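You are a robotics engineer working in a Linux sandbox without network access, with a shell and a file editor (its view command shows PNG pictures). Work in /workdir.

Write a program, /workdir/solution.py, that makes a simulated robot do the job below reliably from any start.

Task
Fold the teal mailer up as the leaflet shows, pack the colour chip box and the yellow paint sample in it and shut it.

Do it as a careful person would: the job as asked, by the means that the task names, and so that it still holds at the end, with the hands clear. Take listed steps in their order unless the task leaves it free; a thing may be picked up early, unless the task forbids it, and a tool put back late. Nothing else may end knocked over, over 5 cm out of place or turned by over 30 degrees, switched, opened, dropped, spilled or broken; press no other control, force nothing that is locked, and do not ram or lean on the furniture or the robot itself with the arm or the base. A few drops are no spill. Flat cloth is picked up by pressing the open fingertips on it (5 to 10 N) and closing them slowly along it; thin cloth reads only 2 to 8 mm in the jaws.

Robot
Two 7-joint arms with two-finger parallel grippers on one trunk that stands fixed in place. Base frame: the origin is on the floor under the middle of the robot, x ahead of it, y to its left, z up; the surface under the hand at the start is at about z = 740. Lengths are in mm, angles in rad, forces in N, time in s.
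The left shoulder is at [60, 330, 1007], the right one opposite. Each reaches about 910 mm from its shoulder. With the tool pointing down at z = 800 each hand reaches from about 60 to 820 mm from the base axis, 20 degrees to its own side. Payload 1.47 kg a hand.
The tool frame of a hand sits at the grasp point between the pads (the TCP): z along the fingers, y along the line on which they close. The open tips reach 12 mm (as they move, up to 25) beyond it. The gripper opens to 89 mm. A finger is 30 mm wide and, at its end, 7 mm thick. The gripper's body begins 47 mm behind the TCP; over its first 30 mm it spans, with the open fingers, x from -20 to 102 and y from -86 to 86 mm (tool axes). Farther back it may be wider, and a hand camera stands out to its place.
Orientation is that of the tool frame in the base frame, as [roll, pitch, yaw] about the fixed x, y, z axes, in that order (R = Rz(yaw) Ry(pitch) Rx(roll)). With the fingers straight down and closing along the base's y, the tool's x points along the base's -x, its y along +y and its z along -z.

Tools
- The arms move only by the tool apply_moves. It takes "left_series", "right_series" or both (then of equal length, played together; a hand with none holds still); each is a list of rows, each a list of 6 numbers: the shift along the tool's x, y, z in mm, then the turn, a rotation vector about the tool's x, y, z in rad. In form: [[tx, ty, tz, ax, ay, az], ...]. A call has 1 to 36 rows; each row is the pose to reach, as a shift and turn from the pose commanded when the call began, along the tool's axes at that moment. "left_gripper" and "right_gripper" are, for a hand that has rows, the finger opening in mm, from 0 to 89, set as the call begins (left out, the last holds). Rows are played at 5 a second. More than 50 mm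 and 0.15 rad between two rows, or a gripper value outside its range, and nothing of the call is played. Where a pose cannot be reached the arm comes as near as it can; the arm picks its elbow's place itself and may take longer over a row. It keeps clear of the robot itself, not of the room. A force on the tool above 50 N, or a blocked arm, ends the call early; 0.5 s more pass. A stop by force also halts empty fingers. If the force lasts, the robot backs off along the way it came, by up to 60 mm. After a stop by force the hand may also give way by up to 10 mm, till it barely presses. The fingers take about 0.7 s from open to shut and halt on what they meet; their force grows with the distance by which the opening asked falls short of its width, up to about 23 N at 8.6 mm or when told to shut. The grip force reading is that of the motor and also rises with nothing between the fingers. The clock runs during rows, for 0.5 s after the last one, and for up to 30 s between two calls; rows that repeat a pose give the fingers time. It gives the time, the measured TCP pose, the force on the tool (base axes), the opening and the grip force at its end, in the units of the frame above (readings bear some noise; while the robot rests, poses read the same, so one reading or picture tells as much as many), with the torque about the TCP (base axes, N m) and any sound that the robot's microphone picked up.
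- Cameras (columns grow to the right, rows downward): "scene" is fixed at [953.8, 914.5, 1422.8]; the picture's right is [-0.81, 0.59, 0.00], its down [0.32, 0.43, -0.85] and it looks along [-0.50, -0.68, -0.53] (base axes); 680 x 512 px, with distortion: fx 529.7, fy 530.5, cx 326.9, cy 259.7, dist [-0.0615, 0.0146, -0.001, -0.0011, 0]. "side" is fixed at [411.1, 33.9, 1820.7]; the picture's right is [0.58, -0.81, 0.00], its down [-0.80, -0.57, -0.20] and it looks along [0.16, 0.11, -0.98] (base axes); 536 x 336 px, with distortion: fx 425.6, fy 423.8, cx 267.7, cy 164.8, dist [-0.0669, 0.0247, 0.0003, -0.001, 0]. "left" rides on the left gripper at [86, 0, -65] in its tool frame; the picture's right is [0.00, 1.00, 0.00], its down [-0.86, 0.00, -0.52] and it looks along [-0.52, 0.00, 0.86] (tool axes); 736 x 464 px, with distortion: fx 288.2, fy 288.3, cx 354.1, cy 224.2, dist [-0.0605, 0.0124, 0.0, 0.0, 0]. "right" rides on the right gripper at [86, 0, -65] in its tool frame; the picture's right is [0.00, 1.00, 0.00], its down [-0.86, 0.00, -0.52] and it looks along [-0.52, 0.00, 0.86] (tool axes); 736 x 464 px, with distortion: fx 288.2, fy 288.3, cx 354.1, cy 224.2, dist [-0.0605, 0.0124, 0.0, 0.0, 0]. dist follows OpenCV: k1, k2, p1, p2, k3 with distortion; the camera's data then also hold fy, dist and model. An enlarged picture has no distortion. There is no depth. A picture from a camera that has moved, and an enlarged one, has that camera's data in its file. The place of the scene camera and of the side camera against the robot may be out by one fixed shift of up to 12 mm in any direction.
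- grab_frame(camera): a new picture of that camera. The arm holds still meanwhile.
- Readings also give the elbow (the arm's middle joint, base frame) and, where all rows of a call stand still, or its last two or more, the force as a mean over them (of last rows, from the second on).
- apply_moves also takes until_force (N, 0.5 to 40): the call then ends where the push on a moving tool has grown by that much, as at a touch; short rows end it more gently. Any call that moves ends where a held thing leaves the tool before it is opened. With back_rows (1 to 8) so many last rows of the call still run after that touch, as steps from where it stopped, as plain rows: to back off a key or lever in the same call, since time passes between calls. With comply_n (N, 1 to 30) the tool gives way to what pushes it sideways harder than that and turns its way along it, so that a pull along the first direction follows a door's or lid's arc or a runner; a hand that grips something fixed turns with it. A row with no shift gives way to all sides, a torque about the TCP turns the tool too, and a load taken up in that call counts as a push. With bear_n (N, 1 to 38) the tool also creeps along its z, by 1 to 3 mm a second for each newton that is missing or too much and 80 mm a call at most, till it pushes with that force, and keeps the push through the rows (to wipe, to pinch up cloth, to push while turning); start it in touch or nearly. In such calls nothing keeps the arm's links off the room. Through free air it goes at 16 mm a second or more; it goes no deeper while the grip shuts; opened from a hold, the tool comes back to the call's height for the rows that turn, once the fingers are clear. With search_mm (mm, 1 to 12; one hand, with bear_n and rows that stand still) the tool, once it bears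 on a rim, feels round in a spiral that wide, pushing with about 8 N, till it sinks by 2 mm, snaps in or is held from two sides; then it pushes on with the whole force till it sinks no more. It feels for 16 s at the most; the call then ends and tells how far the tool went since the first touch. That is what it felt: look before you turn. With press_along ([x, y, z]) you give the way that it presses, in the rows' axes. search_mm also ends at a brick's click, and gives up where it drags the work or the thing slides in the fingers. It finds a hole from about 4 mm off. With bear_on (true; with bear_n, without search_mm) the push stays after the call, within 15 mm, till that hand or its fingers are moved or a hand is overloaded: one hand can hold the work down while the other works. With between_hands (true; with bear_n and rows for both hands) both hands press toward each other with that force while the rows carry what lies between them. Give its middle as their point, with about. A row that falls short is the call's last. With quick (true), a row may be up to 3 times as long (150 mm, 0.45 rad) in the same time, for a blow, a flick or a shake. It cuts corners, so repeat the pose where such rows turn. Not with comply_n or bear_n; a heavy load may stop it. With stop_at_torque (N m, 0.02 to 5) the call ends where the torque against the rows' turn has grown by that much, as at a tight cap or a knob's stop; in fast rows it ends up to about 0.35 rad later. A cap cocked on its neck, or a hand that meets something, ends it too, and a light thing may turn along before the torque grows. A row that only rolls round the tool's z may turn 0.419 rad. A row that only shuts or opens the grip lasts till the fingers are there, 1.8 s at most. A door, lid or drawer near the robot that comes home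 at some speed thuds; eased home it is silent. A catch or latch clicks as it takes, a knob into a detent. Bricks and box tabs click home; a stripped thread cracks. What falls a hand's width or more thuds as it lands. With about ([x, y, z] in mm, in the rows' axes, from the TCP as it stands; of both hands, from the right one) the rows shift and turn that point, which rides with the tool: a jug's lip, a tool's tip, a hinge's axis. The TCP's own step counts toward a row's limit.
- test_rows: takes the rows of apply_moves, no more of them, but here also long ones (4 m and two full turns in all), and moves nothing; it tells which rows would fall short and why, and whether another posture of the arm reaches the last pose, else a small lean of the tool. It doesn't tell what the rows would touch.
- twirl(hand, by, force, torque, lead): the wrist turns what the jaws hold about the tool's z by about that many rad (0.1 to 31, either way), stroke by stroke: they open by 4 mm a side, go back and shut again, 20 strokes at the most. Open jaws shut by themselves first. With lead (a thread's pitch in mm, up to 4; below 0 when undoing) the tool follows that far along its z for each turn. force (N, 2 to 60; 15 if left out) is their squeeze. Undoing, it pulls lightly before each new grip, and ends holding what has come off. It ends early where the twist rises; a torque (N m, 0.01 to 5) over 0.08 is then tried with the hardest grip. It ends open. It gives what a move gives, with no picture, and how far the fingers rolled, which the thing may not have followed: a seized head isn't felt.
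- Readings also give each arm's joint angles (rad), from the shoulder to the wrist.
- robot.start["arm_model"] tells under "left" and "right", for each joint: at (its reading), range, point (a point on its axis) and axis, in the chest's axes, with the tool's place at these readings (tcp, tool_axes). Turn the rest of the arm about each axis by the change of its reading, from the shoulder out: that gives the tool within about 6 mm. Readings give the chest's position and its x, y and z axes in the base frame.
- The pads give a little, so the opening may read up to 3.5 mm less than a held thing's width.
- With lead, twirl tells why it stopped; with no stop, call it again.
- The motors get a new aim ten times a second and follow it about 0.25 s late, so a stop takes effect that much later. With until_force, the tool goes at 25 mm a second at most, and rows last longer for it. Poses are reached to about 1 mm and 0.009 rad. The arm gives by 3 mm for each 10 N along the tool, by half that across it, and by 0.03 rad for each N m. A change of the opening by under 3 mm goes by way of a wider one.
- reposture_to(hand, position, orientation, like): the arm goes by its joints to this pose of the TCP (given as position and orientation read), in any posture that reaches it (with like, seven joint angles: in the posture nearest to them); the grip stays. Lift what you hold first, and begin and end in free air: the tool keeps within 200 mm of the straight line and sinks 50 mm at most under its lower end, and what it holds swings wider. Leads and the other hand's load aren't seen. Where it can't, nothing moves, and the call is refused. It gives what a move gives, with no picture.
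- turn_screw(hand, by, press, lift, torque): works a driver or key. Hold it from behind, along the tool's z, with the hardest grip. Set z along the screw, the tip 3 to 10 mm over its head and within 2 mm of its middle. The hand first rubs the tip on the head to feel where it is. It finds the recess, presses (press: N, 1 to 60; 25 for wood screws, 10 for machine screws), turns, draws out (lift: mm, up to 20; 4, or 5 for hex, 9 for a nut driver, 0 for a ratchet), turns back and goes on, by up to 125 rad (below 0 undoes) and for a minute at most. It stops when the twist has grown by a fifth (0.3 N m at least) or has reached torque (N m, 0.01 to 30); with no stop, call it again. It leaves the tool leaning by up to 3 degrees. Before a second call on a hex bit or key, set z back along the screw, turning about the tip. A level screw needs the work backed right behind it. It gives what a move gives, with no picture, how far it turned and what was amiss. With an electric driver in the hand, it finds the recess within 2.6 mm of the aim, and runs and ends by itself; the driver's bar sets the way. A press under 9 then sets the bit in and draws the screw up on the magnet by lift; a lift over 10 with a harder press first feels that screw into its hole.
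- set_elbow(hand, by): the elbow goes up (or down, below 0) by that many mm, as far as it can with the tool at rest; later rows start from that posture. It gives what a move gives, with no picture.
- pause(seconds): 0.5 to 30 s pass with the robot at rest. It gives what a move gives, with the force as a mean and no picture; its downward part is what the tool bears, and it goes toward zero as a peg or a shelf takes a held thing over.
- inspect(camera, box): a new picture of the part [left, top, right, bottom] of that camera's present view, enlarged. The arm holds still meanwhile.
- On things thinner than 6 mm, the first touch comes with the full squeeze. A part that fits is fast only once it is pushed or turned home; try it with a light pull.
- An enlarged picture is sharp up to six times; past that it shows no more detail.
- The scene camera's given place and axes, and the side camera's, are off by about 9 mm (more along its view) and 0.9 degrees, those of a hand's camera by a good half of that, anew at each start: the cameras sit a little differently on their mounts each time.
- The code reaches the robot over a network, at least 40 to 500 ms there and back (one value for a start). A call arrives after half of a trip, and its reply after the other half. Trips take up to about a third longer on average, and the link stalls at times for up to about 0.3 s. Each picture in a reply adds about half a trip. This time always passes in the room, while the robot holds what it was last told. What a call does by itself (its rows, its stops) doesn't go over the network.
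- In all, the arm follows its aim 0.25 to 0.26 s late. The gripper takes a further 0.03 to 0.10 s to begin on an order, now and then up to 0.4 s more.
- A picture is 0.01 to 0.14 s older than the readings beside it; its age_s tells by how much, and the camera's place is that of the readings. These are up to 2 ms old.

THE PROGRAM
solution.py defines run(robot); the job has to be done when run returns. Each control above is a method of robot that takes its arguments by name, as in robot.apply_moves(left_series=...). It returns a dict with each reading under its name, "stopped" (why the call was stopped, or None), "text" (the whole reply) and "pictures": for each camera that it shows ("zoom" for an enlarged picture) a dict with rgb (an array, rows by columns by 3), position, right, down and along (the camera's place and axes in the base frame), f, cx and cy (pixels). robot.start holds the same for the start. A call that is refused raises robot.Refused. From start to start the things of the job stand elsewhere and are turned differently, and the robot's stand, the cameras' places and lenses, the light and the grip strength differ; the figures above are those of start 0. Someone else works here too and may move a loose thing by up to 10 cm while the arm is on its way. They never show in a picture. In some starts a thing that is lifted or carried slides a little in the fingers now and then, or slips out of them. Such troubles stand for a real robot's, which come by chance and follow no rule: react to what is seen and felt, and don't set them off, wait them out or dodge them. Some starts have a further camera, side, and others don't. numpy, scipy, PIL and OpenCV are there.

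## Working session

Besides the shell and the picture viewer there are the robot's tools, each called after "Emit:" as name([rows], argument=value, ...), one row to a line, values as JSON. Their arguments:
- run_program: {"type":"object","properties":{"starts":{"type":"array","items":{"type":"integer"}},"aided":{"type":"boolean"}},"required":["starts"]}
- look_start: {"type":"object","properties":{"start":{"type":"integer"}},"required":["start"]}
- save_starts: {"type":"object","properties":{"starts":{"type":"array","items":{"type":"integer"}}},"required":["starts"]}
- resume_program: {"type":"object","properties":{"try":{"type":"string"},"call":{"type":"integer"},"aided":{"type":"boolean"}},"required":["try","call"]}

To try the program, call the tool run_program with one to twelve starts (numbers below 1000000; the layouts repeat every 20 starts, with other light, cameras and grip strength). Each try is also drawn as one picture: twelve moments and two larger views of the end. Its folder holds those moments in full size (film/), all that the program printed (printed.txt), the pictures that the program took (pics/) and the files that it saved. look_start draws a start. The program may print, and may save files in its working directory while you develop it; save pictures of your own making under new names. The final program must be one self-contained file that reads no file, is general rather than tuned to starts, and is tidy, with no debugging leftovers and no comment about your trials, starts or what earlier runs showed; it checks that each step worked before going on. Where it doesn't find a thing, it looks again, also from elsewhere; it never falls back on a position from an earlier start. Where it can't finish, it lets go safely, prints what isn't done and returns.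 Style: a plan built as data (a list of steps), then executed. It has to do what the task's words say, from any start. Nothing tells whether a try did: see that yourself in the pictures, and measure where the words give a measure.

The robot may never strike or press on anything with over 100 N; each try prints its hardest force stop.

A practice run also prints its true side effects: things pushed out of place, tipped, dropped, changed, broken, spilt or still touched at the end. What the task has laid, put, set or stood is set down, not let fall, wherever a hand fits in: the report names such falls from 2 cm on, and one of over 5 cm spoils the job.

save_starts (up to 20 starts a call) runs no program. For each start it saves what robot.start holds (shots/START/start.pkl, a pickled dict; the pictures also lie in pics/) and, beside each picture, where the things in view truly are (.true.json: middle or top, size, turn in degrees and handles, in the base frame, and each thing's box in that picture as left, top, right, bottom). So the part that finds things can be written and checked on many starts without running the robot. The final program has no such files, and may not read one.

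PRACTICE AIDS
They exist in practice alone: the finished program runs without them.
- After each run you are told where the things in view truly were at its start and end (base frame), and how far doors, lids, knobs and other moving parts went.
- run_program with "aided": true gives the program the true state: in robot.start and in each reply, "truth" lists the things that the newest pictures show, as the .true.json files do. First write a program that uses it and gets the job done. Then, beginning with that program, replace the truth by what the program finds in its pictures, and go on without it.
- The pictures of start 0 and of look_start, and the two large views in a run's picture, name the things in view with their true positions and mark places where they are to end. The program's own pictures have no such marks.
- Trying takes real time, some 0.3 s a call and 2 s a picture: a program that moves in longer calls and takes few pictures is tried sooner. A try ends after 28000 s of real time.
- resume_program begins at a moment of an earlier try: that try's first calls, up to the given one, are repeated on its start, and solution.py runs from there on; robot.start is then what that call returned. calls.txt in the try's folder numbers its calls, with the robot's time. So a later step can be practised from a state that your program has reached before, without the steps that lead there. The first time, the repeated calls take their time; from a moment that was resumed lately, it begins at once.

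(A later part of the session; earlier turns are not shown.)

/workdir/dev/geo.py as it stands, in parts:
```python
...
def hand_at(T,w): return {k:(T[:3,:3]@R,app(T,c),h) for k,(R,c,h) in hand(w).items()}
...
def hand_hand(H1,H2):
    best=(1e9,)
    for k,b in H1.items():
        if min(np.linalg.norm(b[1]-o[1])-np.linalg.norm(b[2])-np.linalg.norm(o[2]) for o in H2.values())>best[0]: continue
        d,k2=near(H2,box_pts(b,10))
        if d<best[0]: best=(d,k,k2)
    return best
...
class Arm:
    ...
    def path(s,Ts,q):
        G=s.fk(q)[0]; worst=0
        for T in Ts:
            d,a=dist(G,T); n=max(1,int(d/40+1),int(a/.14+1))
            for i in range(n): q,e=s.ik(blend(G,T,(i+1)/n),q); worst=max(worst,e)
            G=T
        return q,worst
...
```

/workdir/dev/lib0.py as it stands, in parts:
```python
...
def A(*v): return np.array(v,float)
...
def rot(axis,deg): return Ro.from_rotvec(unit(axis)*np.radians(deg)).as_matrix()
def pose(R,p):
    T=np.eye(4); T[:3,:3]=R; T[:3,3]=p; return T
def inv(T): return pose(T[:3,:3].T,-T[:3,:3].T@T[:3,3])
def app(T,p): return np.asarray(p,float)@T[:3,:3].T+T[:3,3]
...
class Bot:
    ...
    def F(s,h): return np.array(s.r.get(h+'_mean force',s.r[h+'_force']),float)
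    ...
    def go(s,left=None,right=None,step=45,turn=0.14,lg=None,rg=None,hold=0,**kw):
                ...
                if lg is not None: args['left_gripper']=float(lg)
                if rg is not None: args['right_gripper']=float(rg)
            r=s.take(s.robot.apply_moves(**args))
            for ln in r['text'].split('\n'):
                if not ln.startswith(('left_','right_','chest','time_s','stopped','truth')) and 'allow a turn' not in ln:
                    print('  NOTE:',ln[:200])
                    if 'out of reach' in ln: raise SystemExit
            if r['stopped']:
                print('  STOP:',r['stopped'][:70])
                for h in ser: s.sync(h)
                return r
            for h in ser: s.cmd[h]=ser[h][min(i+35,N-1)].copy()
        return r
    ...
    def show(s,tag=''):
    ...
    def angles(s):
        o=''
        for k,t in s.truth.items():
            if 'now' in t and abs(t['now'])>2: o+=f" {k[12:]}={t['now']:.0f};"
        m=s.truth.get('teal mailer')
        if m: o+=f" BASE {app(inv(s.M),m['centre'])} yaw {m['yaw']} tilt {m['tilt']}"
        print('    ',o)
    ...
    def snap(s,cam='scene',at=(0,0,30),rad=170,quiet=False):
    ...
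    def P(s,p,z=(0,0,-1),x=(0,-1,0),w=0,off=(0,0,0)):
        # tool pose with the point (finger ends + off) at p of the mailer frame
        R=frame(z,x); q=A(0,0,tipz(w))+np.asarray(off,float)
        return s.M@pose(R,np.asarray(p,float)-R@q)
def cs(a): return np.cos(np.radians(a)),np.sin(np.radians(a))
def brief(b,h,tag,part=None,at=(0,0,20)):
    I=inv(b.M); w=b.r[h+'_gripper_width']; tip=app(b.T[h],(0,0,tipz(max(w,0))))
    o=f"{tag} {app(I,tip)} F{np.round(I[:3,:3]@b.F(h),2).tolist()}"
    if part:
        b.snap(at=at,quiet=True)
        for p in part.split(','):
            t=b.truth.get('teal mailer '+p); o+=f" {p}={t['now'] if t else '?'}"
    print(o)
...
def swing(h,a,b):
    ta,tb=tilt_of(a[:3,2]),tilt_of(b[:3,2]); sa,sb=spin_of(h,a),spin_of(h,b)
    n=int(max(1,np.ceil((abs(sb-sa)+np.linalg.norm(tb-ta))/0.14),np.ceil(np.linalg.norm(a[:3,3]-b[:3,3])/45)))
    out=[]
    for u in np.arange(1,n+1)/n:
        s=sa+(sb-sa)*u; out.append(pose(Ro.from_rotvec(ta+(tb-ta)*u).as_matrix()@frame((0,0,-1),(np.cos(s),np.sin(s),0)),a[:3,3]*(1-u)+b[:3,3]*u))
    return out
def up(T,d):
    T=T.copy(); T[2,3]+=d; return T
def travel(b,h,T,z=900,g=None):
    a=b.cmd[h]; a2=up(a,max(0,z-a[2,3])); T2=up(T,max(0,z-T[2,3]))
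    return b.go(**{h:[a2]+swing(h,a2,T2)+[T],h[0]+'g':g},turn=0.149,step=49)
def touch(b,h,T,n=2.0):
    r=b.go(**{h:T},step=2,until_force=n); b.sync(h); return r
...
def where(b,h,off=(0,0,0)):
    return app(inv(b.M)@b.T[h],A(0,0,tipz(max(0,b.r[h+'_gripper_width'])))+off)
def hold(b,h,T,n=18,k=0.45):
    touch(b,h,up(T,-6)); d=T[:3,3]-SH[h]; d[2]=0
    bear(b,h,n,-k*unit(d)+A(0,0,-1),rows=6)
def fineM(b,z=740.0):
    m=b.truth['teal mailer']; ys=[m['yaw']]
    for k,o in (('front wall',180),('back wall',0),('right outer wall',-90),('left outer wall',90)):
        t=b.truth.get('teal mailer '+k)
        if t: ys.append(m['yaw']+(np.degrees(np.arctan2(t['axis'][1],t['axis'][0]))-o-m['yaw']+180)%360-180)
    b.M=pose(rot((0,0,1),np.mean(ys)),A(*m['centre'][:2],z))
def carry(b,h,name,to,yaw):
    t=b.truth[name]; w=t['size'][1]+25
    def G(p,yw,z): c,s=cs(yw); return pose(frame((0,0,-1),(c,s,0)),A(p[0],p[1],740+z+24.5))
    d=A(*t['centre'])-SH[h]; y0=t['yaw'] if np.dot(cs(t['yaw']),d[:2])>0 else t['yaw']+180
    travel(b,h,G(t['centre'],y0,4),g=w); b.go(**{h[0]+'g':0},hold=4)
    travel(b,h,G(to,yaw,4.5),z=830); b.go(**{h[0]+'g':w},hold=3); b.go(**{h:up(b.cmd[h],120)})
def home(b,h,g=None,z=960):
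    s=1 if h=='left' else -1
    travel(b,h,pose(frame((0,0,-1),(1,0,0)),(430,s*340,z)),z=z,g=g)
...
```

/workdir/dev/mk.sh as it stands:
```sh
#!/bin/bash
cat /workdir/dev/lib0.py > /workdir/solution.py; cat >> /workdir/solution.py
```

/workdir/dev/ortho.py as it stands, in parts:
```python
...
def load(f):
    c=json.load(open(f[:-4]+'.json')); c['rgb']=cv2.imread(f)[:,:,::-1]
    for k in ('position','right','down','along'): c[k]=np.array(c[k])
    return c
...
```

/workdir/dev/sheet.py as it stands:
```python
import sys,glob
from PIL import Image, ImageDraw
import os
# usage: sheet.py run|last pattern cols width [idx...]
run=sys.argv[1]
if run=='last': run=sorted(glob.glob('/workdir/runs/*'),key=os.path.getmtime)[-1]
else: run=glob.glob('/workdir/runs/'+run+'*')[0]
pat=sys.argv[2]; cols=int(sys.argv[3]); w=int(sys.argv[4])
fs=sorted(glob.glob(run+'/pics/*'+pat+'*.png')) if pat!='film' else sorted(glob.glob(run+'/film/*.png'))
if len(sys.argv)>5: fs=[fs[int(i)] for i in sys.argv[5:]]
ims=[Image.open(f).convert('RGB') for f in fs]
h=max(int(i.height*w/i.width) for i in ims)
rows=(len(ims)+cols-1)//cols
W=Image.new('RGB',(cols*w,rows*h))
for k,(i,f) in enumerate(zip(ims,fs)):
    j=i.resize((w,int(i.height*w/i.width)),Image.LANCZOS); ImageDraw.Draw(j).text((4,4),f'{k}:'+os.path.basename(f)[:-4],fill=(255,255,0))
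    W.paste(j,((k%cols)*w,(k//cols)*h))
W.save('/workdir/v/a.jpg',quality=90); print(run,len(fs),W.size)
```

Emit:
run_program(starts=[9], aided=true)

```text
start 9: the program ran to its end; ended at 32 s after 11 calls; force stops 0; side effects: sample box is still touched; picture: runs/019_start9/film.png
truly, at the start (base frame, mm): teal mailer middle [504.0, 56.0, 741.0], turned -100.0 degrees; colour chip box middle [534.0, -185.0, 748.0], turned -107.0 degrees; teal mailer inside top [508.0, 55.0, 743.0], turned -100.0 degrees; yellow paint sample middle [611.0, 310.0, 750.0], turned 91.0 degrees; teal mailer left inner wall middle [536.0, 231.0, 741.0], turned to -0.0 degrees (shut 90.0, open 0.0); teal mailer left wall top middle [531.0, 199.0, 741.0], turned to -0.0 degrees (shut 90.0, open 0.0); teal mailer left front ear middle [445.0, 171.0, 741.0], turned to -0.0 degrees (shut 90.0, open 0.0); teal mailer right inner wall middle [472.0, -119.0, 741.0], turned to -0.0 degrees (shut 90.0, open 0.0); teal mailer left outer wall middle [525.0, 167.0, 741.0], turned to -0.0 degrees (shut 90.0, open 0.0); teal mailer right wall top middle [478.0, -87.0, 741.0], turned to -0.0 degrees (shut 90.0, open 0.0); teal mailer right outer wall middle [484.0, -55.0, 741.0], turned to -0.0 degrees (shut 90.0, open 0.0); teal mailer right front ear middle [407.0, -30.0, 741.0], turned to -0.0 degrees (shut 90.0, open 0.0); teal mailer right back ear middle [564.0, -59.0, 741.0], turned to 0.0 degrees (shut 90.0, open 0.0); teal mailer left back ear middle [601.0, 142.0, 741.0], turned to 0.0 degrees (shut 90.0, open 0.0); teal mailer front wall middle [425.0, 71.0, 741.0], turned to 0.0 degrees (shut 90.0, open 0.0); teal mailer right lid wing middle [645.0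, -65.0, 741.0], turned to 0.0 degrees (shut 90.0, open 0.0)
truly, at the end (base frame, mm): teal mailer middle [504.0, 56.0, 741.0], turned -100.0 degrees; colour chip box middle [534.0, -185.0, 748.0], turned -107.0 degrees; teal mailer inside top [508.0, 55.0, 743.0], turned -100.0 degrees; yellow paint sample middle [611.0, 310.0, 750.0], turned 91.0 degrees; teal mailer front wall middle [425.0, 71.0, 742.0], turned to 0.1 degrees (shut 90.0, open 0.0); teal mailer back wall middle [584.0, 41.0, 741.0], turned to 0.0 degrees (shut 90.0, open 0.0); teal mailer right front ear middle [408.0, -30.0, 742.0], turned to 0.0 degrees (shut 90.0, open 0.0); teal mailer right back ear middle [564.0, -59.0, 742.0], turned to 0.0 degrees (shut 90.0, open 0.0); teal mailer right outer wall middle [484.0, -55.0, 741.0], turned to 0.0 degrees (shut 90.0, open 0.0); teal mailer right wall top middle [478.0, -87.0, 742.0], turned to -0.0 degrees (shut 90.0, open 0.0); teal mailer lid middle [662.0, 27.0, 742.0], turned to -0.0 degrees (shut 90.0, open 0.0); teal mailer left back ear middle [601.0, 142.0, 742.0], turned to 0.0 degrees (shut 90.0, open 0.0); teal mailer left front ear middle [445.0, 171.0, 742.0], turned to -0.0 degrees (shut 90.0, open 0.0); teal mailer left outer wall middle [525.0, 167.0, 742.0], turned to 0.0 degrees (shut 90.0, open 0.0); teal mailer right lid wing middle [646.0, -65.0, 742.0], turned to 0.0 degrees (shut 90.0, open 0.0); teal mailer right inner wall middle [472.0, -119.0, 742.0], turned to -0.0 degrees (shut 90.0, open 0.0)
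truly, parts that move: teal mailer left inner wall turns from 90 (shut) to 0 (open) degrees: -0 at the start, -0 to -0 on the way, -0 at the end; teal mailer left wall top turns from 90 (shut) to 0 (open) degrees: -0 at the start, -0 to -0 on the way, -0 at the end; teal mailer left front ear turns from 90 (shut) to 0 (open) degrees: -0 at the start, -0 to -0 on the way, -0 at the end; teal mailer right inner wall turns from 90 (shut) to 0 (open) degrees: -0 at the start, -0 to -0 on the way, -0 at the end; teal mailer left outer wall turns from 90 (shut) to 0 (open) degrees: -0 at the start, -0 to -0 on the way, 0 at the end; teal mailer right wall top turns from 90 (shut) to 0 (open) degrees: -0 at the start, -0 to -0 on the way, -0 at the end; teal mailer right outer wall turns from 90 (shut) to 0 (open) degrees: -0 at the start, -0 to -0 on the way, 0 at the end; teal mailer right front ear turns from 90 (shut) to 0 (open) degrees: -0 at the start, -0 to -0 on the way, 0 at the end
  STOP: stopped in row 8 (left hand): the force on the tool changed by as much
[hold] t=22.1 | L tip[38.9 30.3 13.1] e[0. 0. 0.] F[ 1.3  1.9 15.9] w0.3 | R tip[  27.5 -100.4   41.1] e[-0.5 -1.2 -0.9] F[0.2 0.2 0.1] w29.6
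  STOP: stopped in row 5 (right hand): the force on the tool changed by as muc
table [  27.4 -116.2    0.8] F[ 0.1  0.1 -0.4] w29.6
20 [  27.8 -106.6   16.3] F[-0.8 -7.7 -1.6] w31.3 ang 14.4
[] t=28.7 | L tip[38.8 30.3 13.1] e[-0.1 -0.   0. ] F[ 2.2  3.  20.1] w0.3 | R tip[ 27.8 -91.7  18.2] e[-0.3 -5.  -2.1] F[-0.8 -7.7 -1.6] w31.3
30 [ 27.8 -96.7  26.6] F[0.2 0.3 0.1] w29.6 ang 0.1
```

```bash
cd /workdir; dev/mk.sh <<'EOF'
def run(robot):
    b=Bot(robot); fineM(b); X=28
    L=lambda z: b.P((X,35,z),z=(1,-0.2,-1),x=(1,0,1),off=(-15,0,0))
    def S(y,z,w,t=6): 
        c,s=cs(t); return b.P((X,y,z),z=(0,s,-c),x=(1,0,0),w=w,off=(0,w/2,0))
    def pr(tag,part=False):
        w=b.r['right_gripper_width']
        o=f"{tag} {where(b,'right',(0,w/2,0))} F{np.round(b.M[:3,:3].T@b.F('right'),1)} w{w}"
        if part: b.snap(at=(0,-60,20),quiet=True); o+=f" ang {b.truth['teal mailer front wall']['now']}"
        print(o)
    w=45
    travel(b,'right',S(-114,40,w),g=w,z=960)
    travel(b,'left',L(15),g=0); hold(b,'left',L(3),22); b.show('hold')
    b.go(right=S(-114,8,w)); touch(b,'right',S(-114,-4,w)); p=where(b,'right',(0,w/2,0)); pr('table'); z0=p[2]-0.7
    def arc(a,r,w):
        c,s=cs(a); return S(-51.5-r*c,z0+r*s,w)
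    b.go(right=[S(-109,z0,w),arc(0,51,w),arc(0,51,w)]+[arc(a,51,w) for a in (12,26,42,55)]); pr(55,True)
    b.go(right=arc(55,68,w)); pr('out',True)
    if b.truth['teal mailer front wall']['now']<10: return
    w=62
    b.go(right=[S(-116,50,w),S(-116,5,w)],rg=w); pr('down',True)
    b.go(right=[S(-100,5,w),S(-90,12,w),arc(35,40,w)],step=8,hold=1); pr('in',True)
    w=24
    b.go(right=[arc(35,40,w)]*2+[arc(55,36,w),arc(75,30,w),arc(92,25,w)],step=8,rg=w,hold=1); pr('up',True)
    def pin(a,r,w):
        c,s=cs(a); return b.P((X,-51.5-r*c,1.5+r*s),z=(0,c,-s),x=(1,0,0),w=w)
    b.go(right=pin(90,22,0),rg=0,hold=4); b.show('pinch')
    b.go(left=up(b.cmd['left'],30)); home(b,'left')
    for a in (100,110,120,130):
        b.go(right=pin(a,22,0),turn=0.05,hold=2); brief(b,'right',a,'front wall',(0,-30,20))
    b.go(right=[pin(a,22,0) for a in (120,110,100,90,80)],turn=0.1,hold=2); b.go(rg=40,hold=2); b.snap()
EOF
```

```text
(no output)
```

Emit:
run_program(starts=[9], aided=true)

```text
start 9: the program ran to its end; ended at 30 s after 11 calls; force stops 1, the hardest at 50 N; side effects: sample box is still touched; picture: runs/020_start9/film.png
truly, at the start (base frame, mm): teal mailer middle [504.0, 56.0, 741.0], turned -100.0 degrees; colour chip box middle [534.0, -185.0, 748.0], turned -107.0 degrees; teal mailer inside top [508.0, 55.0, 743.0], turned -100.0 degrees; yellow paint sample middle [611.0, 310.0, 750.0], turned 91.0 degrees; teal mailer left inner wall middle [536.0, 231.0, 741.0], turned to -0.0 degrees (shut 90.0, open 0.0); teal mailer left wall top middle [531.0, 199.0, 741.0], turned to -0.0 degrees (shut 90.0, open 0.0); teal mailer left front ear middle [445.0, 171.0, 741.0], turned to -0.0 degrees (shut 90.0, open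 0.0); teal mailer right inner wall middle [472.0, -119.0, 741.0], turned to -0.0 degrees (shut 90.0, open 0.0); teal mailer left outer wall middle [525.0, 167.0, 741.0], turned to -0.0 degrees (shut 90.0, open 0.0); teal mailer right wall top middle [478.0, -87.0, 741.0], turned to -0.0 degrees (shut 90.0, open 0.0); teal mailer right outer wall middle [484.0, -55.0, 741.0], turned to -0.0 degrees (shut 90.0, open 0.0); teal mailer right front ear middle [407.0, -30.0, 741.0], turned to -0.0 degrees (shut 90.0, open 0.0); teal mailer right back ear middle [564.0, -59.0, 741.0], turned to 0.0 degrees (shut 90.0, open 0.0); teal mailer left back ear middle [601.0, 142.0, 741.0], turned to 0.0 degrees (shut 90.0, open 0.0); teal mailer front wall middle [425.0, 71.0, 741.0], turned to 0.0 degrees (shut 90.0, open 0.0); teal mailer right lid wing middle [645.0, -65.0, 741.0], turned to 0.0 degrees (shut 90.0, open 0.0)
truly, at the end (base frame, mm): teal mailer middle [506.0, 56.0, 741.0], turned -100.0 degrees; colour chip box middle [534.0, -185.0, 748.0], turned -107.0 degrees; teal mailer inside top [510.0, 55.0, 743.0], turned -100.0 degrees; yellow paint sample middle [611.0, 310.0, 750.0], turned 91.0 degrees; teal mailer back wall middle [586.0, 41.0, 742.0], turned to 0.1 degrees (shut 90.0, open 0.0); teal mailer front wall middle [427.0, 71.0, 745.0], turned to 6.9 degrees (shut 90.0, open 0.0); teal mailer right back ear middle [566.0, -59.0, 742.0], turned to 0.1 degrees (shut 90.0, open 0.0); teal mailer right outer wall middle [485.0, -55.0, 742.0], turned to 0.3 degrees (shut 90.0, open 0.0); teal mailer right front ear middle [409.0, -30.0, 745.0], turned to 0.0 degrees (shut 90.0, open 0.0); teal mailer lid middle [664.0, 27.0, 742.0], turned to -0.1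 degrees (shut 90.0, open 0.0); teal mailer right wall top middle [479.0, -87.0, 742.0], turned to -0.0 degrees (shut 90.0, open 0.0); teal mailer left back ear middle [603.0, 142.0, 742.0], turned to 0.2 degrees (shut 90.0, open 0.0); teal mailer left outer wall middle [526.0, 167.0, 742.0], turned to 0.3 degrees (shut 90.0, open 0.0); teal mailer right lid wing middle [647.0, -65.0, 742.0], turned to -0.0 degrees (shut 90.0, open 0.0); teal mailer left front ear middle [446.0, 171.0, 745.0], turned to -0.0 degrees (shut 90.0, open 0.0); teal mailer right inner wall middle [474.0, -119.0, 742.0], turned to -0.0 degrees (shut 90.0, open 0.0)
truly, parts that move: teal mailer left inner wall turns from 90 (shut) to 0 (open) degrees: -0 at the start, -0 to -0 on the way, -0 at the end; teal mailer left wall top turns from 90 (shut) to 0 (open) degrees: -0 at the start, -0 to -0 on the way, -0 at the end; teal mailer left front ear turns from 90 (shut) to 0 (open) degrees: -0 at the start, -0 to -0 on the way, -0 at the end; teal mailer right inner wall turns from 90 (shut) to 0 (open) degrees: -0 at the start, -0 to -0 on the way, -0 at the end; teal mailer left outer wall turns from 90 (shut) to 0 (open) degrees: -0 at the start, -0 to 0.3 on the way, 0.3 at the end; teal mailer right wall top turns from 90 (shut) to 0 (open) degrees: -0 at the start, -0 to -0 on the way, -0 at the end; teal mailer right outer wall turns from 90 (shut) to 0 (open) degrees: -0 at the start, -0 to 0.3 on the way, 0.3 at the end; teal mailer right front ear turns from 90 (shut) to 0 (open) degrees: -0 at the start, -0 to -0 on the way, 0 at the end
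  STOP: stopped in row 8 (left hand): the force on the tool changed by as much
[hold] t=21.0 | L tip[38.9 35.4 13.2] e[0. 0. 0.] F[ 1.7  1.2 17.5] w0.3 | R tip[ 27.6 -92.9  41.5] e[-0.3 -1.2 -0.8] F[-0.1  0.2 -0.1] w45.2
  STOP: stopped in row 6 (right hand): the force on the tool changed by as muc
table [  27.7 -115.4    0.7] F[ 0.1  0.1 -0.4] w45.2
  NOTE: stops so far: 1, the hardest at 50 N
  STOP: stopped in row 7 (left hand): the force on the tool passed its limit a
55 [ 28.  -95.7  30.4] F[-0.1  0.9 -0.4] w45.2 ang 6.9
  NOTE: stops so far: 1, the hardest at 50 N
out [ 27.9 -93.3  56. ] F[-0.5  0.5  0.5] w45.2 ang 6.9
```

```bash
cd /workdir; python3 - <<'EOF'
import sys; sys.path.insert(0,'/workdir/dev')
from geo import *
L=P((28,35,3),z=(1,-0.2,-1),x=(1,0,1),off=(-15,0,0))
c,s=cs(6)
for y,z in ((-104,1),(-95,31),(-81,43)):
    R=P((28,y,z),z=(0,s,-c),x=(1,0,0),w=45,off=(0,22.5,0))
    print(hand_hand(hand_at(L,0),hand_at(R,45)))
EOF
python3 dev/sheet.py 020 film 2 700 9 11; cat runs/020_start9/calls.txt
```

```text
(np.float64(20.468578483029606), 'body1', 'ok2-')
(np.float64(24.808171517453268), 'body1', 'ok1-')
(np.float64(21.328706836229664), 'body1', 'ink-')
/workdir/runs/020_start9 2 (1400, 437)
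1 8.5 s apply_moves
2 10.7 s apply_moves
3 16.3 s apply_moves
4 18.8 s apply_moves
5 21.0 s apply_moves
6 22.2 s apply_moves
7 24.3 s apply_moves
8 26.8 s apply_moves
9 27.3 s inspect
10 29.0 s apply_moves
11 29.6 s inspect
```

View /workdir/v/a.jpg

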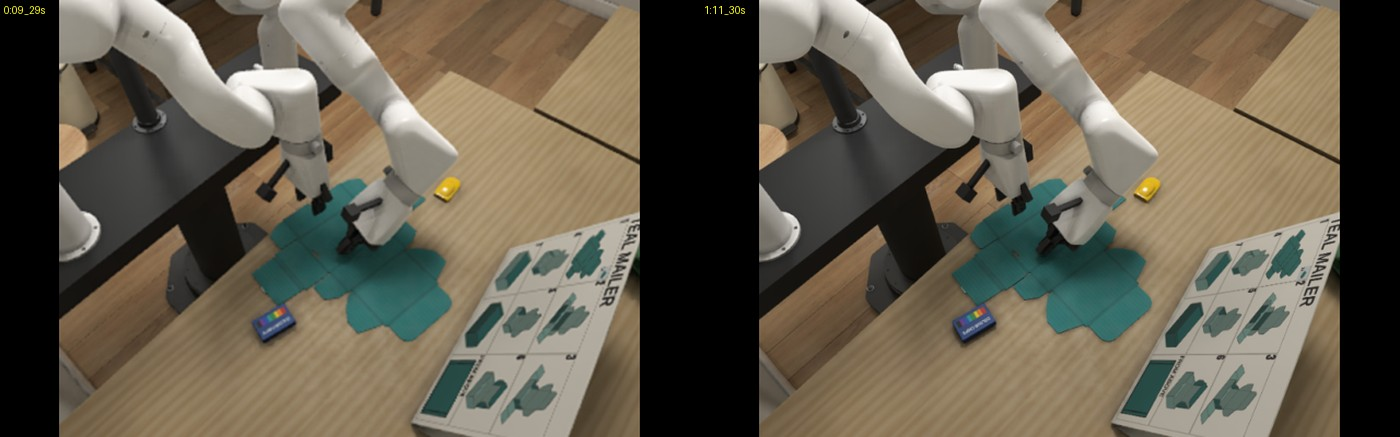

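```bash
cd /workdir; cat >> dev/lib0.py <<'EOF'
import json,os
def resume(robot,run='020_start9'):
    b=Bot(robot); b.cam=pickle.load(open('/workdir/shots/%s/start.pkl'%run.split('start')[1],'rb'))['pictures']['scene']; return b
EOF
dev/mk.sh <<'EOF'
def run(robot):
    b=resume(robot); b.M=pose(rot((0,0,1),-100),(504,56,740)); b.snap(); fineM(b); X=28
    def S(y,z,w,t=6): 
        c,s=cs(t); return b.P((X,y,z),z=(0,s,-c),x=(1,0,0),w=w,off=(0,w/2,0))
    def pr(tag,part=False):
        w=b.r['right_gripper_width']
        o=f"{tag} {where(b,'right',(0,w/2,0))} F{np.round(b.M[:3,:3].T@b.F('right'),1)} w{w} L{where(b,'left')} F{np.round(b.M[:3,:3].T@b.F('left'),1)}"
        if part: b.snap(at=(0,-60,20),quiet=True); o+=f" ang {b.truth['teal mailer front wall']['now']} {b.truth['teal mailer']['centre']} {b.truth['teal mailer']['tilt']}"
        print(o)
    w=45; p=where(b,'right',(0,w/2,0)); pr('table'); z0=p[2]-0.7
    def arc(a,r,w):
        c,s=cs(a); return S(-51.5-r*c,z0+r*s,w)
    b.go(right=[S(-109,z0,w),arc(0,51,w),arc(0,51,w)]); pr(0)
    for a in (12,26,42,55):
        r=b.go(right=arc(a,51,w)); pr(a,True)
        if r['stopped']: print(r['text']); break
EOF
```

```text
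(no output)
```

Emit:
resume_program(try="020_start9", call=7, aided=true)

```text
start 9: the program ran to its end; ended at 35 s after 10 calls; force stops 0; side effects: sample box is still touched; sample box front is still touched; picture: runs/021_start9/film.png
truly, at the start (base frame, mm): teal mailer middle [504.0, 56.0, 741.0], turned -100.0 degrees; colour chip box middle [534.0, -185.0, 748.0], turned -107.0 degrees; teal mailer inside top [508.0, 55.0, 743.0], turned -100.0 degrees; yellow paint sample middle [611.0, 310.0, 750.0], turned 91.0 degrees; teal mailer left inner wall middle [536.0, 231.0, 741.0], turned to -0.0 degrees (shut 90.0, open 0.0); teal mailer left wall top middle [531.0, 199.0, 741.0], turned to -0.0 degrees (shut 90.0, open 0.0); teal mailer left front ear middle [445.0, 171.0, 741.0], turned to -0.0 degrees (shut 90.0, open 0.0); teal mailer right inner wall middle [472.0, -119.0, 741.0], turned to -0.0 degrees (shut 90.0, open 0.0); teal mailer left outer wall middle [525.0, 167.0, 741.0], turned to -0.0 degrees (shut 90.0, open 0.0); teal mailer right wall top middle [478.0, -87.0, 741.0], turned to -0.0 degrees (shut 90.0, open 0.0); teal mailer right outer wall middle [484.0, -55.0, 741.0], turned to -0.0 degrees (shut 90.0, open 0.0); teal mailer right front ear middle [407.0, -30.0, 741.0], turned to -0.0 degrees (shut 90.0, open 0.0); teal mailer right back ear middle [564.0, -59.0, 741.0], turned to 0.0 degrees (shut 90.0, open 0.0); teal mailer left back ear middle [601.0, 142.0, 741.0], turned to 0.0 degrees (shut 90.0, open 0.0); teal mailer front wall middle [425.0, 71.0, 741.0], turned to 0.0 degrees (shut 90.0, open 0.0); teal mailer right lid wing middle [645.0, -65.0, 741.0], turned to 0.0 degrees (shut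 90.0, open 0.0)
truly, at the end (base frame, mm): teal mailer middle [505.0, 56.0, 741.0], turned -101.0 degrees; colour chip box middle [534.0, -185.0, 748.0], turned -107.0 degrees; teal mailer inside top [509.0, 55.0, 743.0], turned -101.0 degrees; yellow paint sample middle [611.0, 310.0, 750.0], turned 91.0 degrees; teal mailer front wall middle [435.0, 69.0, 763.0], turned to 47.4 degrees (shut 90.0, open 0.0); teal mailer back wall middle [585.0, 41.0, 742.0], turned to 0.3 degrees (shut 90.0, open 0.0); teal mailer right front ear middle [417.0, -32.0, 762.0], turned to 0.0 degrees (shut 90.0, open 0.0); teal mailer right back ear middle [564.0, -59.0, 742.0], turned to 0.1 degrees (shut 90.0, open 0.0); teal mailer right outer wall middle [484.0, -55.0, 742.0], turned to 0.1 degrees (shut 90.0, open 0.0); teal mailer lid middle [663.0, 27.0, 742.0], turned to -0.0 degrees (shut 90.0, open 0.0); teal mailer left back ear middle [602.0, 142.0, 742.0], turned to 0.0 degrees (shut 90.0, open 0.0); teal mailer right wall top middle [478.0, -87.0, 742.0], turned to -0.0 degrees (shut 90.0, open 0.0); teal mailer left front ear middle [455.0, 170.0, 762.0], turned to -0.0 degrees (shut 90.0, open 0.0); teal mailer left outer wall middle [526.0, 167.0, 742.0], turned to 0.0 degrees (shut 90.0, open 0.0); teal mailer right lid wing middle [646.0, -65.0, 742.0], turned to -0.0 degrees (shut 90.0, open 0.0); teal mailer right inner wall middle [472.0, -119.0, 742.0], turned to -0.0 degrees (shut 90.0, open 0.0)
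truly, parts that move: teal mailer left inner wall turns from 90 (shut) to 0 (open) degrees: -0 at the start, -0 to -0 on the way, -0 at the end; teal mailer left wall top turns from 90 (shut) to 0 (open) degrees: -0 at the start, -0 to -0 on the way, -0 at the end; teal mailer left front ear turns from 90 (shut) to 0 (open) degrees: -0 at the start, -0 to -0 on the way, -0 at the end; teal mailer right inner wall turns from 90 (shut) to 0 (open) degrees: -0 at the start, -0 to -0 on the way, -0 at the end; teal mailer left outer wall turns from 90 (shut) to 0 (open) degrees: -0 at the start, -0 to -0 on the way, 0 at the end; teal mailer right wall top turns from 90 (shut) to 0 (open) degrees: -0 at the start, -0 to -0 on the way, -0 at the end; teal mailer right outer wall turns from 90 (shut) to 0 (open) degrees: -0 at the start, -0 to 0.1 on the way, 0.1 at the end; teal mailer right front ear turns from 90 (shut) to 0 (open) degrees: -0 at the start, -0 to -0 on the way, 0 at the end
      BASE [0. 0. 1.] yaw -100.0 tilt 0
table [  27.8 -115.3    0.8] F[-0.3 -0.5 -0.5] w45.1 L[38.4 35.6 13.1] F[ 0.2  2.  23.3]
0 [  27.5 -109.5    0.7] F[ 2.2 -8.2  3.7] w46.6 L[38.3 35.6 13.1] F[ 0.5  2.2 23.4]
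12 [  27.4 -108.7    9.1] F[-0.  -8.1 -0.9] w46.6 L[38.4 35.6 13.1] F[ 1.6  2.4 22.9] ang 8.4 [504.0, 56.0, 741.0] 0
26 [  27.7 -105.9   20.2] F[ 1.1 -8.2 -1.2] w46.6 L[38.3 35.7 13.1] F[ 0.7  2.4 23.7] ang 19.7 [504.0, 56.0, 742.0] 0
42 [ 27.3 -98.3  34.2] F[  2.5 -11.7   4. ] w47.3 L[38.3 36.1 13.1] F[ 0.9  2.7 22. ] ang 34.7 [505.0, 56.0, 741.0] 0
55 [ 27.  -89.6  43.6] F[  3.  -11.1   6.2] w47.5 L[38.3 36.2 13.1] F[ 1.   3.9 22.6] ang 47.3 [505.0, 56.0, 741.0] 0
```

```bash
cd /workdir
cat > dev/st.py <<'EOF'
OTHER={'left':'right','right':'left'}
def G(h,w): return {h[0]+'g':w}
def state(b,tag,at=(0,0,30),rad=200):
    b.snap(at=at,rad=rad,quiet=True); print(tag,end=''); b.angles()
def force(b,h): return np.round(b.M[:3,:3].T@b.F(h),1)
def scoop(b,h,sx,lean):
    X=28; o=OTHER[h]; w=45
    L=lambda z: b.P((X,32,z),z=(-lean[0],-lean[1],-1),x=(-lean[0],-lean[1],1),off=(-15,0,0))
    def S(y,z,w=w,t=6):
        c,s=cs(t); return b.P((X,y,z),z=(0,s,-c),x=(sx,0,0),w=w,off=(0,sx*w/2,0))
    def arc(a,r,w=w,dz=0):
        c,s=cs(a); return S(-51.5-r*c,z0+r*s+dz,w)
    travel(b,h,S(-114,40),g=w,z=960)
    travel(b,o,L(15),g=0); hold(b,o,L(3),25)
    b.go(**{h:S(-114,8)}); touch(b,h,S(-114,-4)); z0=where(b,h,(0,sx*w/2,0))[2]-0.7
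    b.go(**{h:[S(-109,z0),arc(0,50),arc(0,50)]+[arc(a,50) for a in range(3,67,3)]}); print('up',force(b,h),force(b,o))
    b.go(**{h:[arc(a,51) for a in (58,50,42,36)]+[arc(32,58),arc(32,66),S(-112,25),S(-112,10)]}); state(b,'scooped')
    b.go(**{h:[arc(a,56,dz=-14) for a in (25,33,41,49,57)]}); w=20
    b.go(**{h:[arc(57,56,w,-14)]*2+[arc(a,56,w,dz) for a,dz in ((66,-16),(75,-19),(84,-22),(90,-25))]},**G(h,w)); print('raised',force(b,h))
    b.go(**{h:wall(b,90,sx,X)},hold=4,**G(h,0)); b.show('pinch')
    b.go(**{o:up(b.cmd[o],25)}); home(b,o)
    return X
def wall(b,a,sx,X,r=31):
    c,s=cs(a); return b.P((X,-51.5-r*c,1.5+r*s),z=(0,c,-s),x=(sx,0,0))
def slide(b,h,to,turn):
    g=inv(b.M)@b.cmd[h]; piv=A(0,40,0); p0=app(b.M,piv); yaw0=np.degrees(np.arctan2(b.M[1,0],b.M[0,0]))
    def at(p,yaw): R=rot((0,0,1),yaw); return pose(R,A(p[0],p[1],740)-R@piv)
    mid=(460,0); Ms=[at(mid,yaw0)]+[at(mid,yaw0+turn*u) for u in np.linspace(0,1,int(abs(turn)/6)+2)[1:]]+[pose(rot((0,0,1),90),A(*to,740))]
    b.go(**{h:[M@g for M in Ms]},step=20); b.M=Ms[-1]
def overfold_front(b,h,sx,X,top=144):
    b.go(**{h:[wall(b,a,sx,X) for a in np.linspace(90,top,12)]},hold=1); print(force(b,h)); state(b,'over')
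    b.go(**{h:[wall(b,a,sx,X) for a in np.linspace(top,85,9)]},hold=1); b.go(**G(h,30),hold=2); b.go(**{h:up(b.cmd[h],70)}); state(b,'front')
def back_wall(b):
    X=35; w=60
    L=lambda z: b.P((122,-20,z),z=(-1.2,0,-1),x=(-1,0,1),off=(-15,0,0),w=50)
    def S(y,z,t):
        c,s=cs(t); return b.P((X,y,z),z=(0,-s,-c),x=(1,0,0),w=w,off=(0,-w/2,0))
    def arc(a,d,t):
        c,s=cs(a); return S(51.5+d*c+1.5*s,1.5+d*s-1.5*c,t)
    travel(b,'right',S(282,60,30),g=w,z=900)
    travel(b,'left',L(15),g=50); hold(b,'left',L(3),22); b.show('hold')
    b.go(right=[S(282,-20,30),S(248,-20,30)],step=15); state(b,'under',(0,150,0))
    b.go(right=[arc(a,196-min(a,60)/6,30-a/12) for a in range(0,91,6)]); print(force(b,'right'),force(b,'left')); state(b,'90',(0,50,100))
    for a in (120,140,150):
        b.go(right=[arc(k,186,22) for k in range(a-10,a+1,5)],step=20); print(force(b,'right'),force(b,'left')); state(b,a,(0,0,80))
    b.go(right=[arc(k,186,22) for k in range(150,69,-8)]); b.go(right=up(b.cmd['right'],70)); b.go(left=up(b.cmd['left'],25)); state(b,'back',(0,0,80))
EOF
cat > dev/mk.sh <<'EOF'
#!/bin/bash
cat /workdir/dev/lib0.py /workdir/dev/st.py > /workdir/solution.py; cat >> /workdir/solution.py
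EOF
sed -i "s/print('  STOP:',r\['stopped'\]\[:70\])/'changed by as much' in r['stopped'] or print('  STOP:',r['stopped'][:90])/" dev/lib0.py
dev/mk.sh <<'EOF'
def run(robot):
    b=Bot(robot); fineM(b)
    carry(b,'right','colour chip box',(660,-400),0); home(b,'right')
    X=scoop(b,'right',-1,(-1,0.2)); state(b,'pinched')
    slide(b,'right',(540,0),-170); state(b,'slid'); overfold_front(b,'right',-1,X); fineM(b); home(b,'right')
    back_wall(b)
EOF
```

```text
(no output)
```

Emit:
run_program(starts=[9], aided=true)

```text
start 9: the program ran to its end; ended at 128 s after 48 calls; force stops 0; side effects: none; picture: runs/022_start9/film.png
truly, at the start (base frame, mm): teal mailer middle [504.0, 56.0, 741.0], turned -100.0 degrees; colour chip box middle [534.0, -185.0, 748.0], turned -107.0 degrees; teal mailer inside top [508.0, 55.0, 743.0], turned -100.0 degrees; yellow paint sample middle [611.0, 310.0, 750.0], turned 91.0 degrees; teal mailer left inner wall middle [536.0, 231.0, 741.0], turned to -0.0 degrees (shut 90.0, open 0.0); teal mailer left wall top middle [531.0, 199.0, 741.0], turned to -0.0 degrees (shut 90.0, open 0.0); teal mailer left front ear middle [445.0, 171.0, 741.0], turned to -0.0 degrees (shut 90.0, open 0.0); teal mailer right inner wall middle [472.0, -119.0, 741.0], turned to -0.0 degrees (shut 90.0, open 0.0); teal mailer left outer wall middle [525.0, 167.0, 741.0], turned to -0.0 degrees (shut 90.0, open 0.0); teal mailer right wall top middle [478.0, -87.0, 741.0], turned to -0.0 degrees (shut 90.0, open 0.0); teal mailer right outer wall middle [484.0, -55.0, 741.0], turned to -0.0 degrees (shut 90.0, open 0.0); teal mailer right front ear middle [407.0, -30.0, 741.0], turned to -0.0 degrees (shut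 90.0, open 0.0); teal mailer right back ear middle [564.0, -59.0, 741.0], turned to 0.0 degrees (shut 90.0, open 0.0); teal mailer left back ear middle [601.0, 142.0, 741.0], turned to 0.0 degrees (shut 90.0, open 0.0); teal mailer front wall middle [425.0, 71.0, 741.0], turned to 0.0 degrees (shut 90.0, open 0.0); teal mailer right lid wing middle [645.0, -65.0, 741.0], turned to 0.0 degrees (shut 90.0, open 0.0)
truly, at the end (base frame, mm): teal mailer middle [536.0, 1.0, 742.0], turned 91.0 degrees; colour chip box middle [661.0, -401.0, 748.0], turned -180.0 degrees; teal mailer inside top [532.0, 1.0, 743.0], turned 91.0 degrees; yellow paint sample middle [611.0, 310.0, 750.0], turned 91.0 degrees; teal mailer right wall top middle [534.0, 147.0, 742.0], turned to 1.0 degrees (shut 90.0, open 0.0); teal mailer right outer wall middle [535.0, 114.0, 742.0], turned to -0.0 degrees (shut 90.0, open 0.0); teal mailer right inner wall middle [534.0, 179.0, 742.0], turned to -0.0 degrees (shut 90.0, open 0.0); teal mailer right front ear middle [593.0, 105.0, 769.0], turned to -1.0 degrees (shut 90.0, open 0.0); teal mailer right back ear middle [475.0, 103.0, 768.0], turned to -1.3 degrees (shut 90.0, open 0.0); teal mailer tuck flap middle [449.0, 0.0, 922.0], turned to 1.5 degrees (shut 90.0, open 0.0); teal mailer right lid wing middle [460.0, 94.0, 848.0], turned to 0.1 degrees (shut 90.0, open 0.0); teal mailer front wall middle [595.0, 2.0, 770.0], turned to 76.5 degrees (shut 90.0, open 0.0); teal mailer back wall middle [477.0, 0.0, 770.0], turned to 74.5 degrees (shut 90.0, open 0.0); teal mailer lid middle [461.0, 0.0, 848.0], turned to 6.1 degrees (shut 90.0, open 0.0); teal mailer left lid wing middle [462.0, -93.0, 848.0], turned to 0.1 degrees (shut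 90.0, open 0.0); teal mailer left front ear middle [596.0, -100.0, 769.0], turned to -1.0 degrees (shut 90.0, open 0.0)
truly, parts that move: teal mailer left inner wall turns from 90 (shut) to 0 (open) degrees: -0 at the start, -0 to -0 on the way, 0 at the end; teal mailer left wall top turns from 90 (shut) to 0 (open) degrees: -0 at the start, -0 to 0.1 on the way, 0.1 at the end; teal mailer left front ear turns from 90 (shut) to 0 (open) degrees: -0 at the start, -9.3 to -0 on the way, -1 at the end; teal mailer right inner wall turns from 90 (shut) to 0 (open) degrees: -0 at the start, -0 to -0 on the way, -0 at the end; teal mailer left outer wall turns from 90 (shut) to 0 (open) degrees: -0 at the start, -0 to 0.1 on the way, 0 at the end; teal mailer right wall top turns from 90 (shut) to 0 (open) degrees: -0 at the start, -0 to 1 on the way, 1 at the end; teal mailer right outer wall turns from 90 (shut) to 0 (open) degrees: -0 at the start, -0.1 to 0.2 on the way, -0 at the end; teal mailer right front ear turns from 90 (shut) to 0 (open) degrees: -0 at the start, -9.3 to -0 on the way, -1 at the end
]
[pinch] t=51.8 | L tip[37.4 30.3 13.4] e[-0.2  0.3  0. ] F[ 1.4  2.6 27. ] w0.0 | R tip[ 27.1 -51.5  32.6] e[-0.8 -0.3  0.3] F[-0.7  0.4  0.5] w2.9
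pinched      front wall=89; BASE [-0.2  1.   1. ] yaw -100.0 tilt 0
slid      front wall=89; BASE [-0.  1.  2.] yaw 90.0 tilt 0
[ 0.1 -1.1  6. ]
over      front wall=142; right front ear=-9; left front ear=-9; BASE [1. 0. 2.] yaw 90.0 tilt 1
front      front wall=77; BASE [1. 3. 1.] yaw 90.0 tilt 0
  NOTE: the right forearm leant on something, up to 59 N
  NOTE: hardest press of base, trunk or arm so far: 59 N
  NOTE: stops so far: 1
  STOP: stopped in row 6 (right hand): the arm was blocked; the commanded pose is now the measured
  NOTE: hardest press of base, trunk or arm so far: 59 N
  NOTE: stops so far: 1
  NOTE: hardest press of base, trunk or arm so far: 59 N
  NOTE: stops so far: 1
  NOTE: hardest press of base, trunk or arm so far: 59 N
  NOTE: stops so far: 1
[hold] t=99.4 | L tip[115.6 -11.1  13.6] e[0. 0. 0.] F[-1.3  0.1 20. ] w51.6 | R tip[-277.  134.  187.] e[-0.2  0.4  0. ] F[ 0.1 -0.1  0.1] w59.9
  NOTE: hardest press of base, trunk or arm so far: 59 N
  NOTE: stops so far: 1
under      front wall=76; BASE [0. 0. 2.] yaw 90.0 tilt 0
  NOTE: hardest press of base, trunk or arm so far: 59 N
  NOTE: stops so far: 1
[ 0.3  0.5 -0.3] [-0.2 -0.3 23.7]
90      tuck flap=4; lid=10; front wall=76; back wall=82; BASE [0. 0. 2.] yaw 90.0 tilt 0
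  NOTE: hardest press of base, trunk or arm so far: 59 N
  NOTE: stops so far: 1
[-0.3  0.8  0.4] [-1.1  0.3 23.9]
120      tuck flap=3; lid=9; front wall=76; back wall=113; BASE [0. 0. 2.] yaw 90.0 tilt 0
  NOTE: hardest press of base, trunk or arm so far: 59 N
  NOTE: stops so far: 1
[-0.8 -0.4  1. ] [-0.8  0.7 23.4]
140      tuck flap=3; right back ear=-6; lid=8; front wall=76; back wall=134; BASE [0. 0. 2.] yaw 90.0 tilt 0
  NOTE: hardest press of base, trunk or arm so far: 59 N
  NOTE: stops so far: 1
[-0.   1.1  0.9] [-0.5  0.2 24.1]
150      tuck flap=3; right back ear=-8; lid=18; front wall=76; back wall=137; BASE [0. 0. 1.] yaw 90.0 tilt 0
  NOTE: hardest press of base, trunk or arm so far: 59 N
  NOTE: stops so far: 1
  NOTE: hardest press of base, trunk or arm so far: 59 N
  NOTE: stops so far: 1
  NOTE: hardest press of base, trunk or arm so far: 59 N
  NOTE: stops so far: 1
  STOP: stopped in row 1 (left hand): the held thing left the tool; the commanded pose is now the 
back      front wall=76; back wall=74; lid=6; BASE [-0.  1.  2.] yaw 91.0 tilt 0
```

```bash
cd /workdir; head -12 runs/022_start9/printed.txt | cut -c1-200; cat runs/022_start9/calls.txt | tr '\n' ';'; ls runs/022_start9/film; python3 dev/sheet.py 022 film 3 520 4 5 6 7 8 9
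```

```text
up [  7.5 -13.1  14.6] [ 1.5  3.9 27. ]
scooped      front wall=27; BASE [-0.2  1.   1. ] yaw -101.0 tilt 0
raised [ 1.1 -5.1  1.5]
[pinch] t=51.8 | L tip[37.4 30.3 13.4] e[-0.2  0.3  0. ] F[ 1.4  2.6 27. ] w0.0 | R tip[ 27.1 -51.5  32.6] e[-0.8 -0.3  0.3] F[-0.7  0.4  0.5] w2.9
pinched      front wall=89; BASE [-0.2  1.   1. ] yaw -100.0 tilt 0
slid      front wall=89; BASE [-0.  1.  2.] yaw 90.0 tilt 0
[ 0.1 -1.1  6. ]
over      front wall=142; right front ear=-9; left front ear=-9; BASE [1. 0. 2.] yaw 90.0 tilt 1
front      front wall=77; BASE [1. 3. 1.] yaw 90.0 tilt 0
  NOTE: the right forearm leant on something, up to 59 N
  NOTE: hardest press of base, trunk or arm so far: 59 N
  NOTE: stops so far: 1
1 4.8 s apply_moves;2 7.2 s apply_moves;3 11.0 s apply_moves;4 13.0 s apply_moves;5 14.8 s apply_moves;6 17.8 s apply_moves;7 22.3 s apply_moves;8 27.8 s apply_moves;9 30.4 s apply_moves;10 32.6 s apply_moves;11 33.8 s apply_moves;12 35.9 s apply_moves;13 42.0 s apply_moves;14 44.7 s apply_moves;15 45.3 s inspect;16 47.6 s apply_moves;17 49.8 s apply_moves;18 51.8 s apply_moves;19 53.0 s apply_moves;20 59.1 s apply_moves;21 59.6 s inspect;22 68.0 s apply_moves;23 68.6 s inspect;24 72.5 s apply_moves;25 73.0 s inspect;26 76.3 s apply_moves;27 79.2 s apply_moves;28 80.7 s apply_moves;29 81.2 s inspect;30 85.7 s apply_moves;31 89.0 s apply_moves;32 94.9 s apply_moves;33 96.3 s apply_moves;34 99.4 s apply_moves;35 106.4 s apply_moves;36 106.9 s inspect;37 111.4 s apply_moves;38 112.0 s inspect;39 115.2 s apply_moves;40 115.7 s inspect;41 117.8 s apply_moves;42 118.4 s inspect;43 120.2 s apply_moves;44 120.8 s inspect;45 124.3 s apply_moves;46 125.8 s apply_moves;47 127.3 s apply_moves;48 127.8 s inspect;00_0s.png
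01_13s.png
02_23s.png
03_34s.png
04_42s.png
05_53s.png
06_59s.png
07_77s.png
08_86s.png
09_107s.png
10_115s.png
11_128s.png
/workdir/runs/022_start9 6 (1560, 650)
```

View /workdir/v/a.jpg

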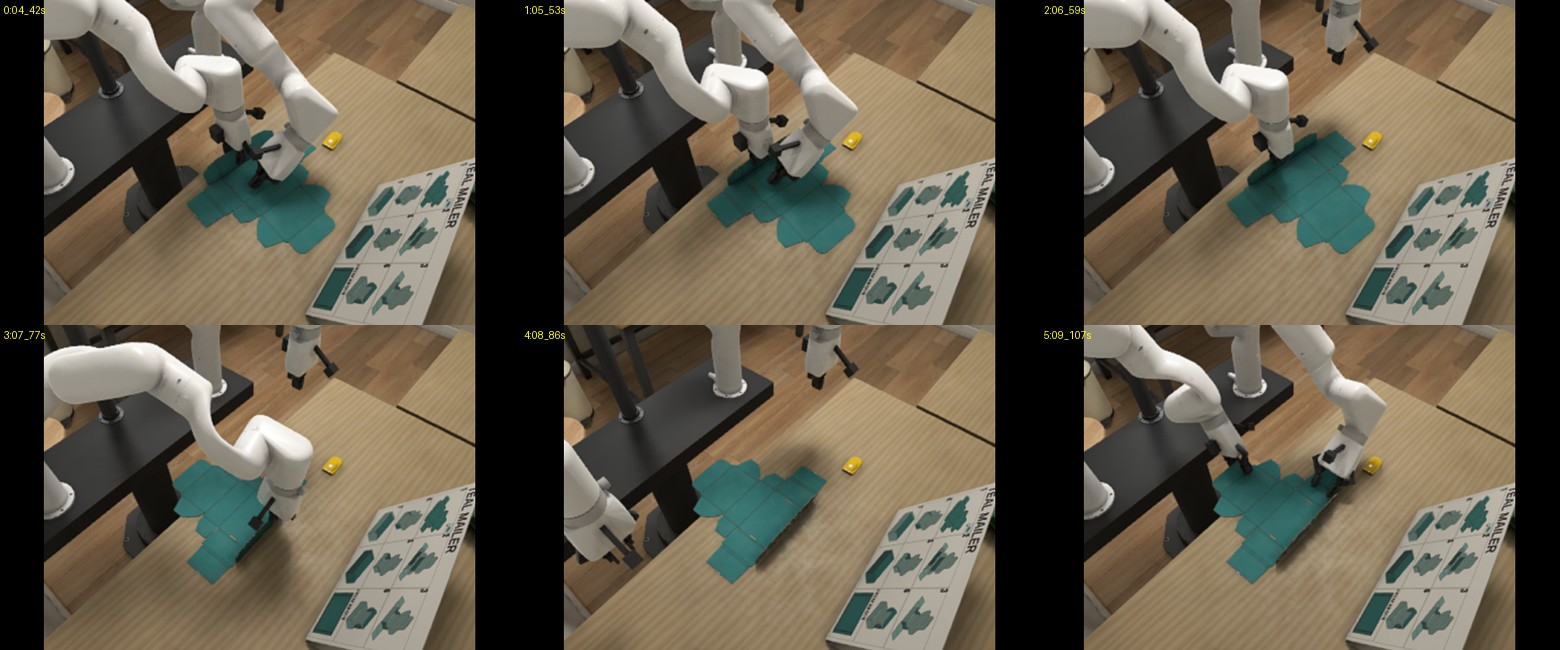

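```bash
cd /workdir
dev/mk.sh <<'EOF'
def run(robot):
    b=resume(robot); b.M=pose(rot((0,0,1),90),(537,1,740)); 
    def pj(t): print(t,b.r['right_position'],b.r['right_joint angles'],b.r['right_elbow'])
    pj('start'); home(b,'right'); pj('home')
    c,s=cs(30); T=b.P((35,282,60),z=(0,-s,-c),x=(1,0,0),w=60,off=(0,-30,0))
    Ts=swing('right',b.cmd['right'],up(T,900-T[2,3]))
    for i in range(0,len(Ts),2):
        r=b.go(right=Ts[i:i+2],turn=0.149,step=49); pj(i)
        if r['stopped']: break
    robot.grab_frame(camera='scene'); robot.grab_frame(camera='side')
EOF
```

```text
(no output)
```

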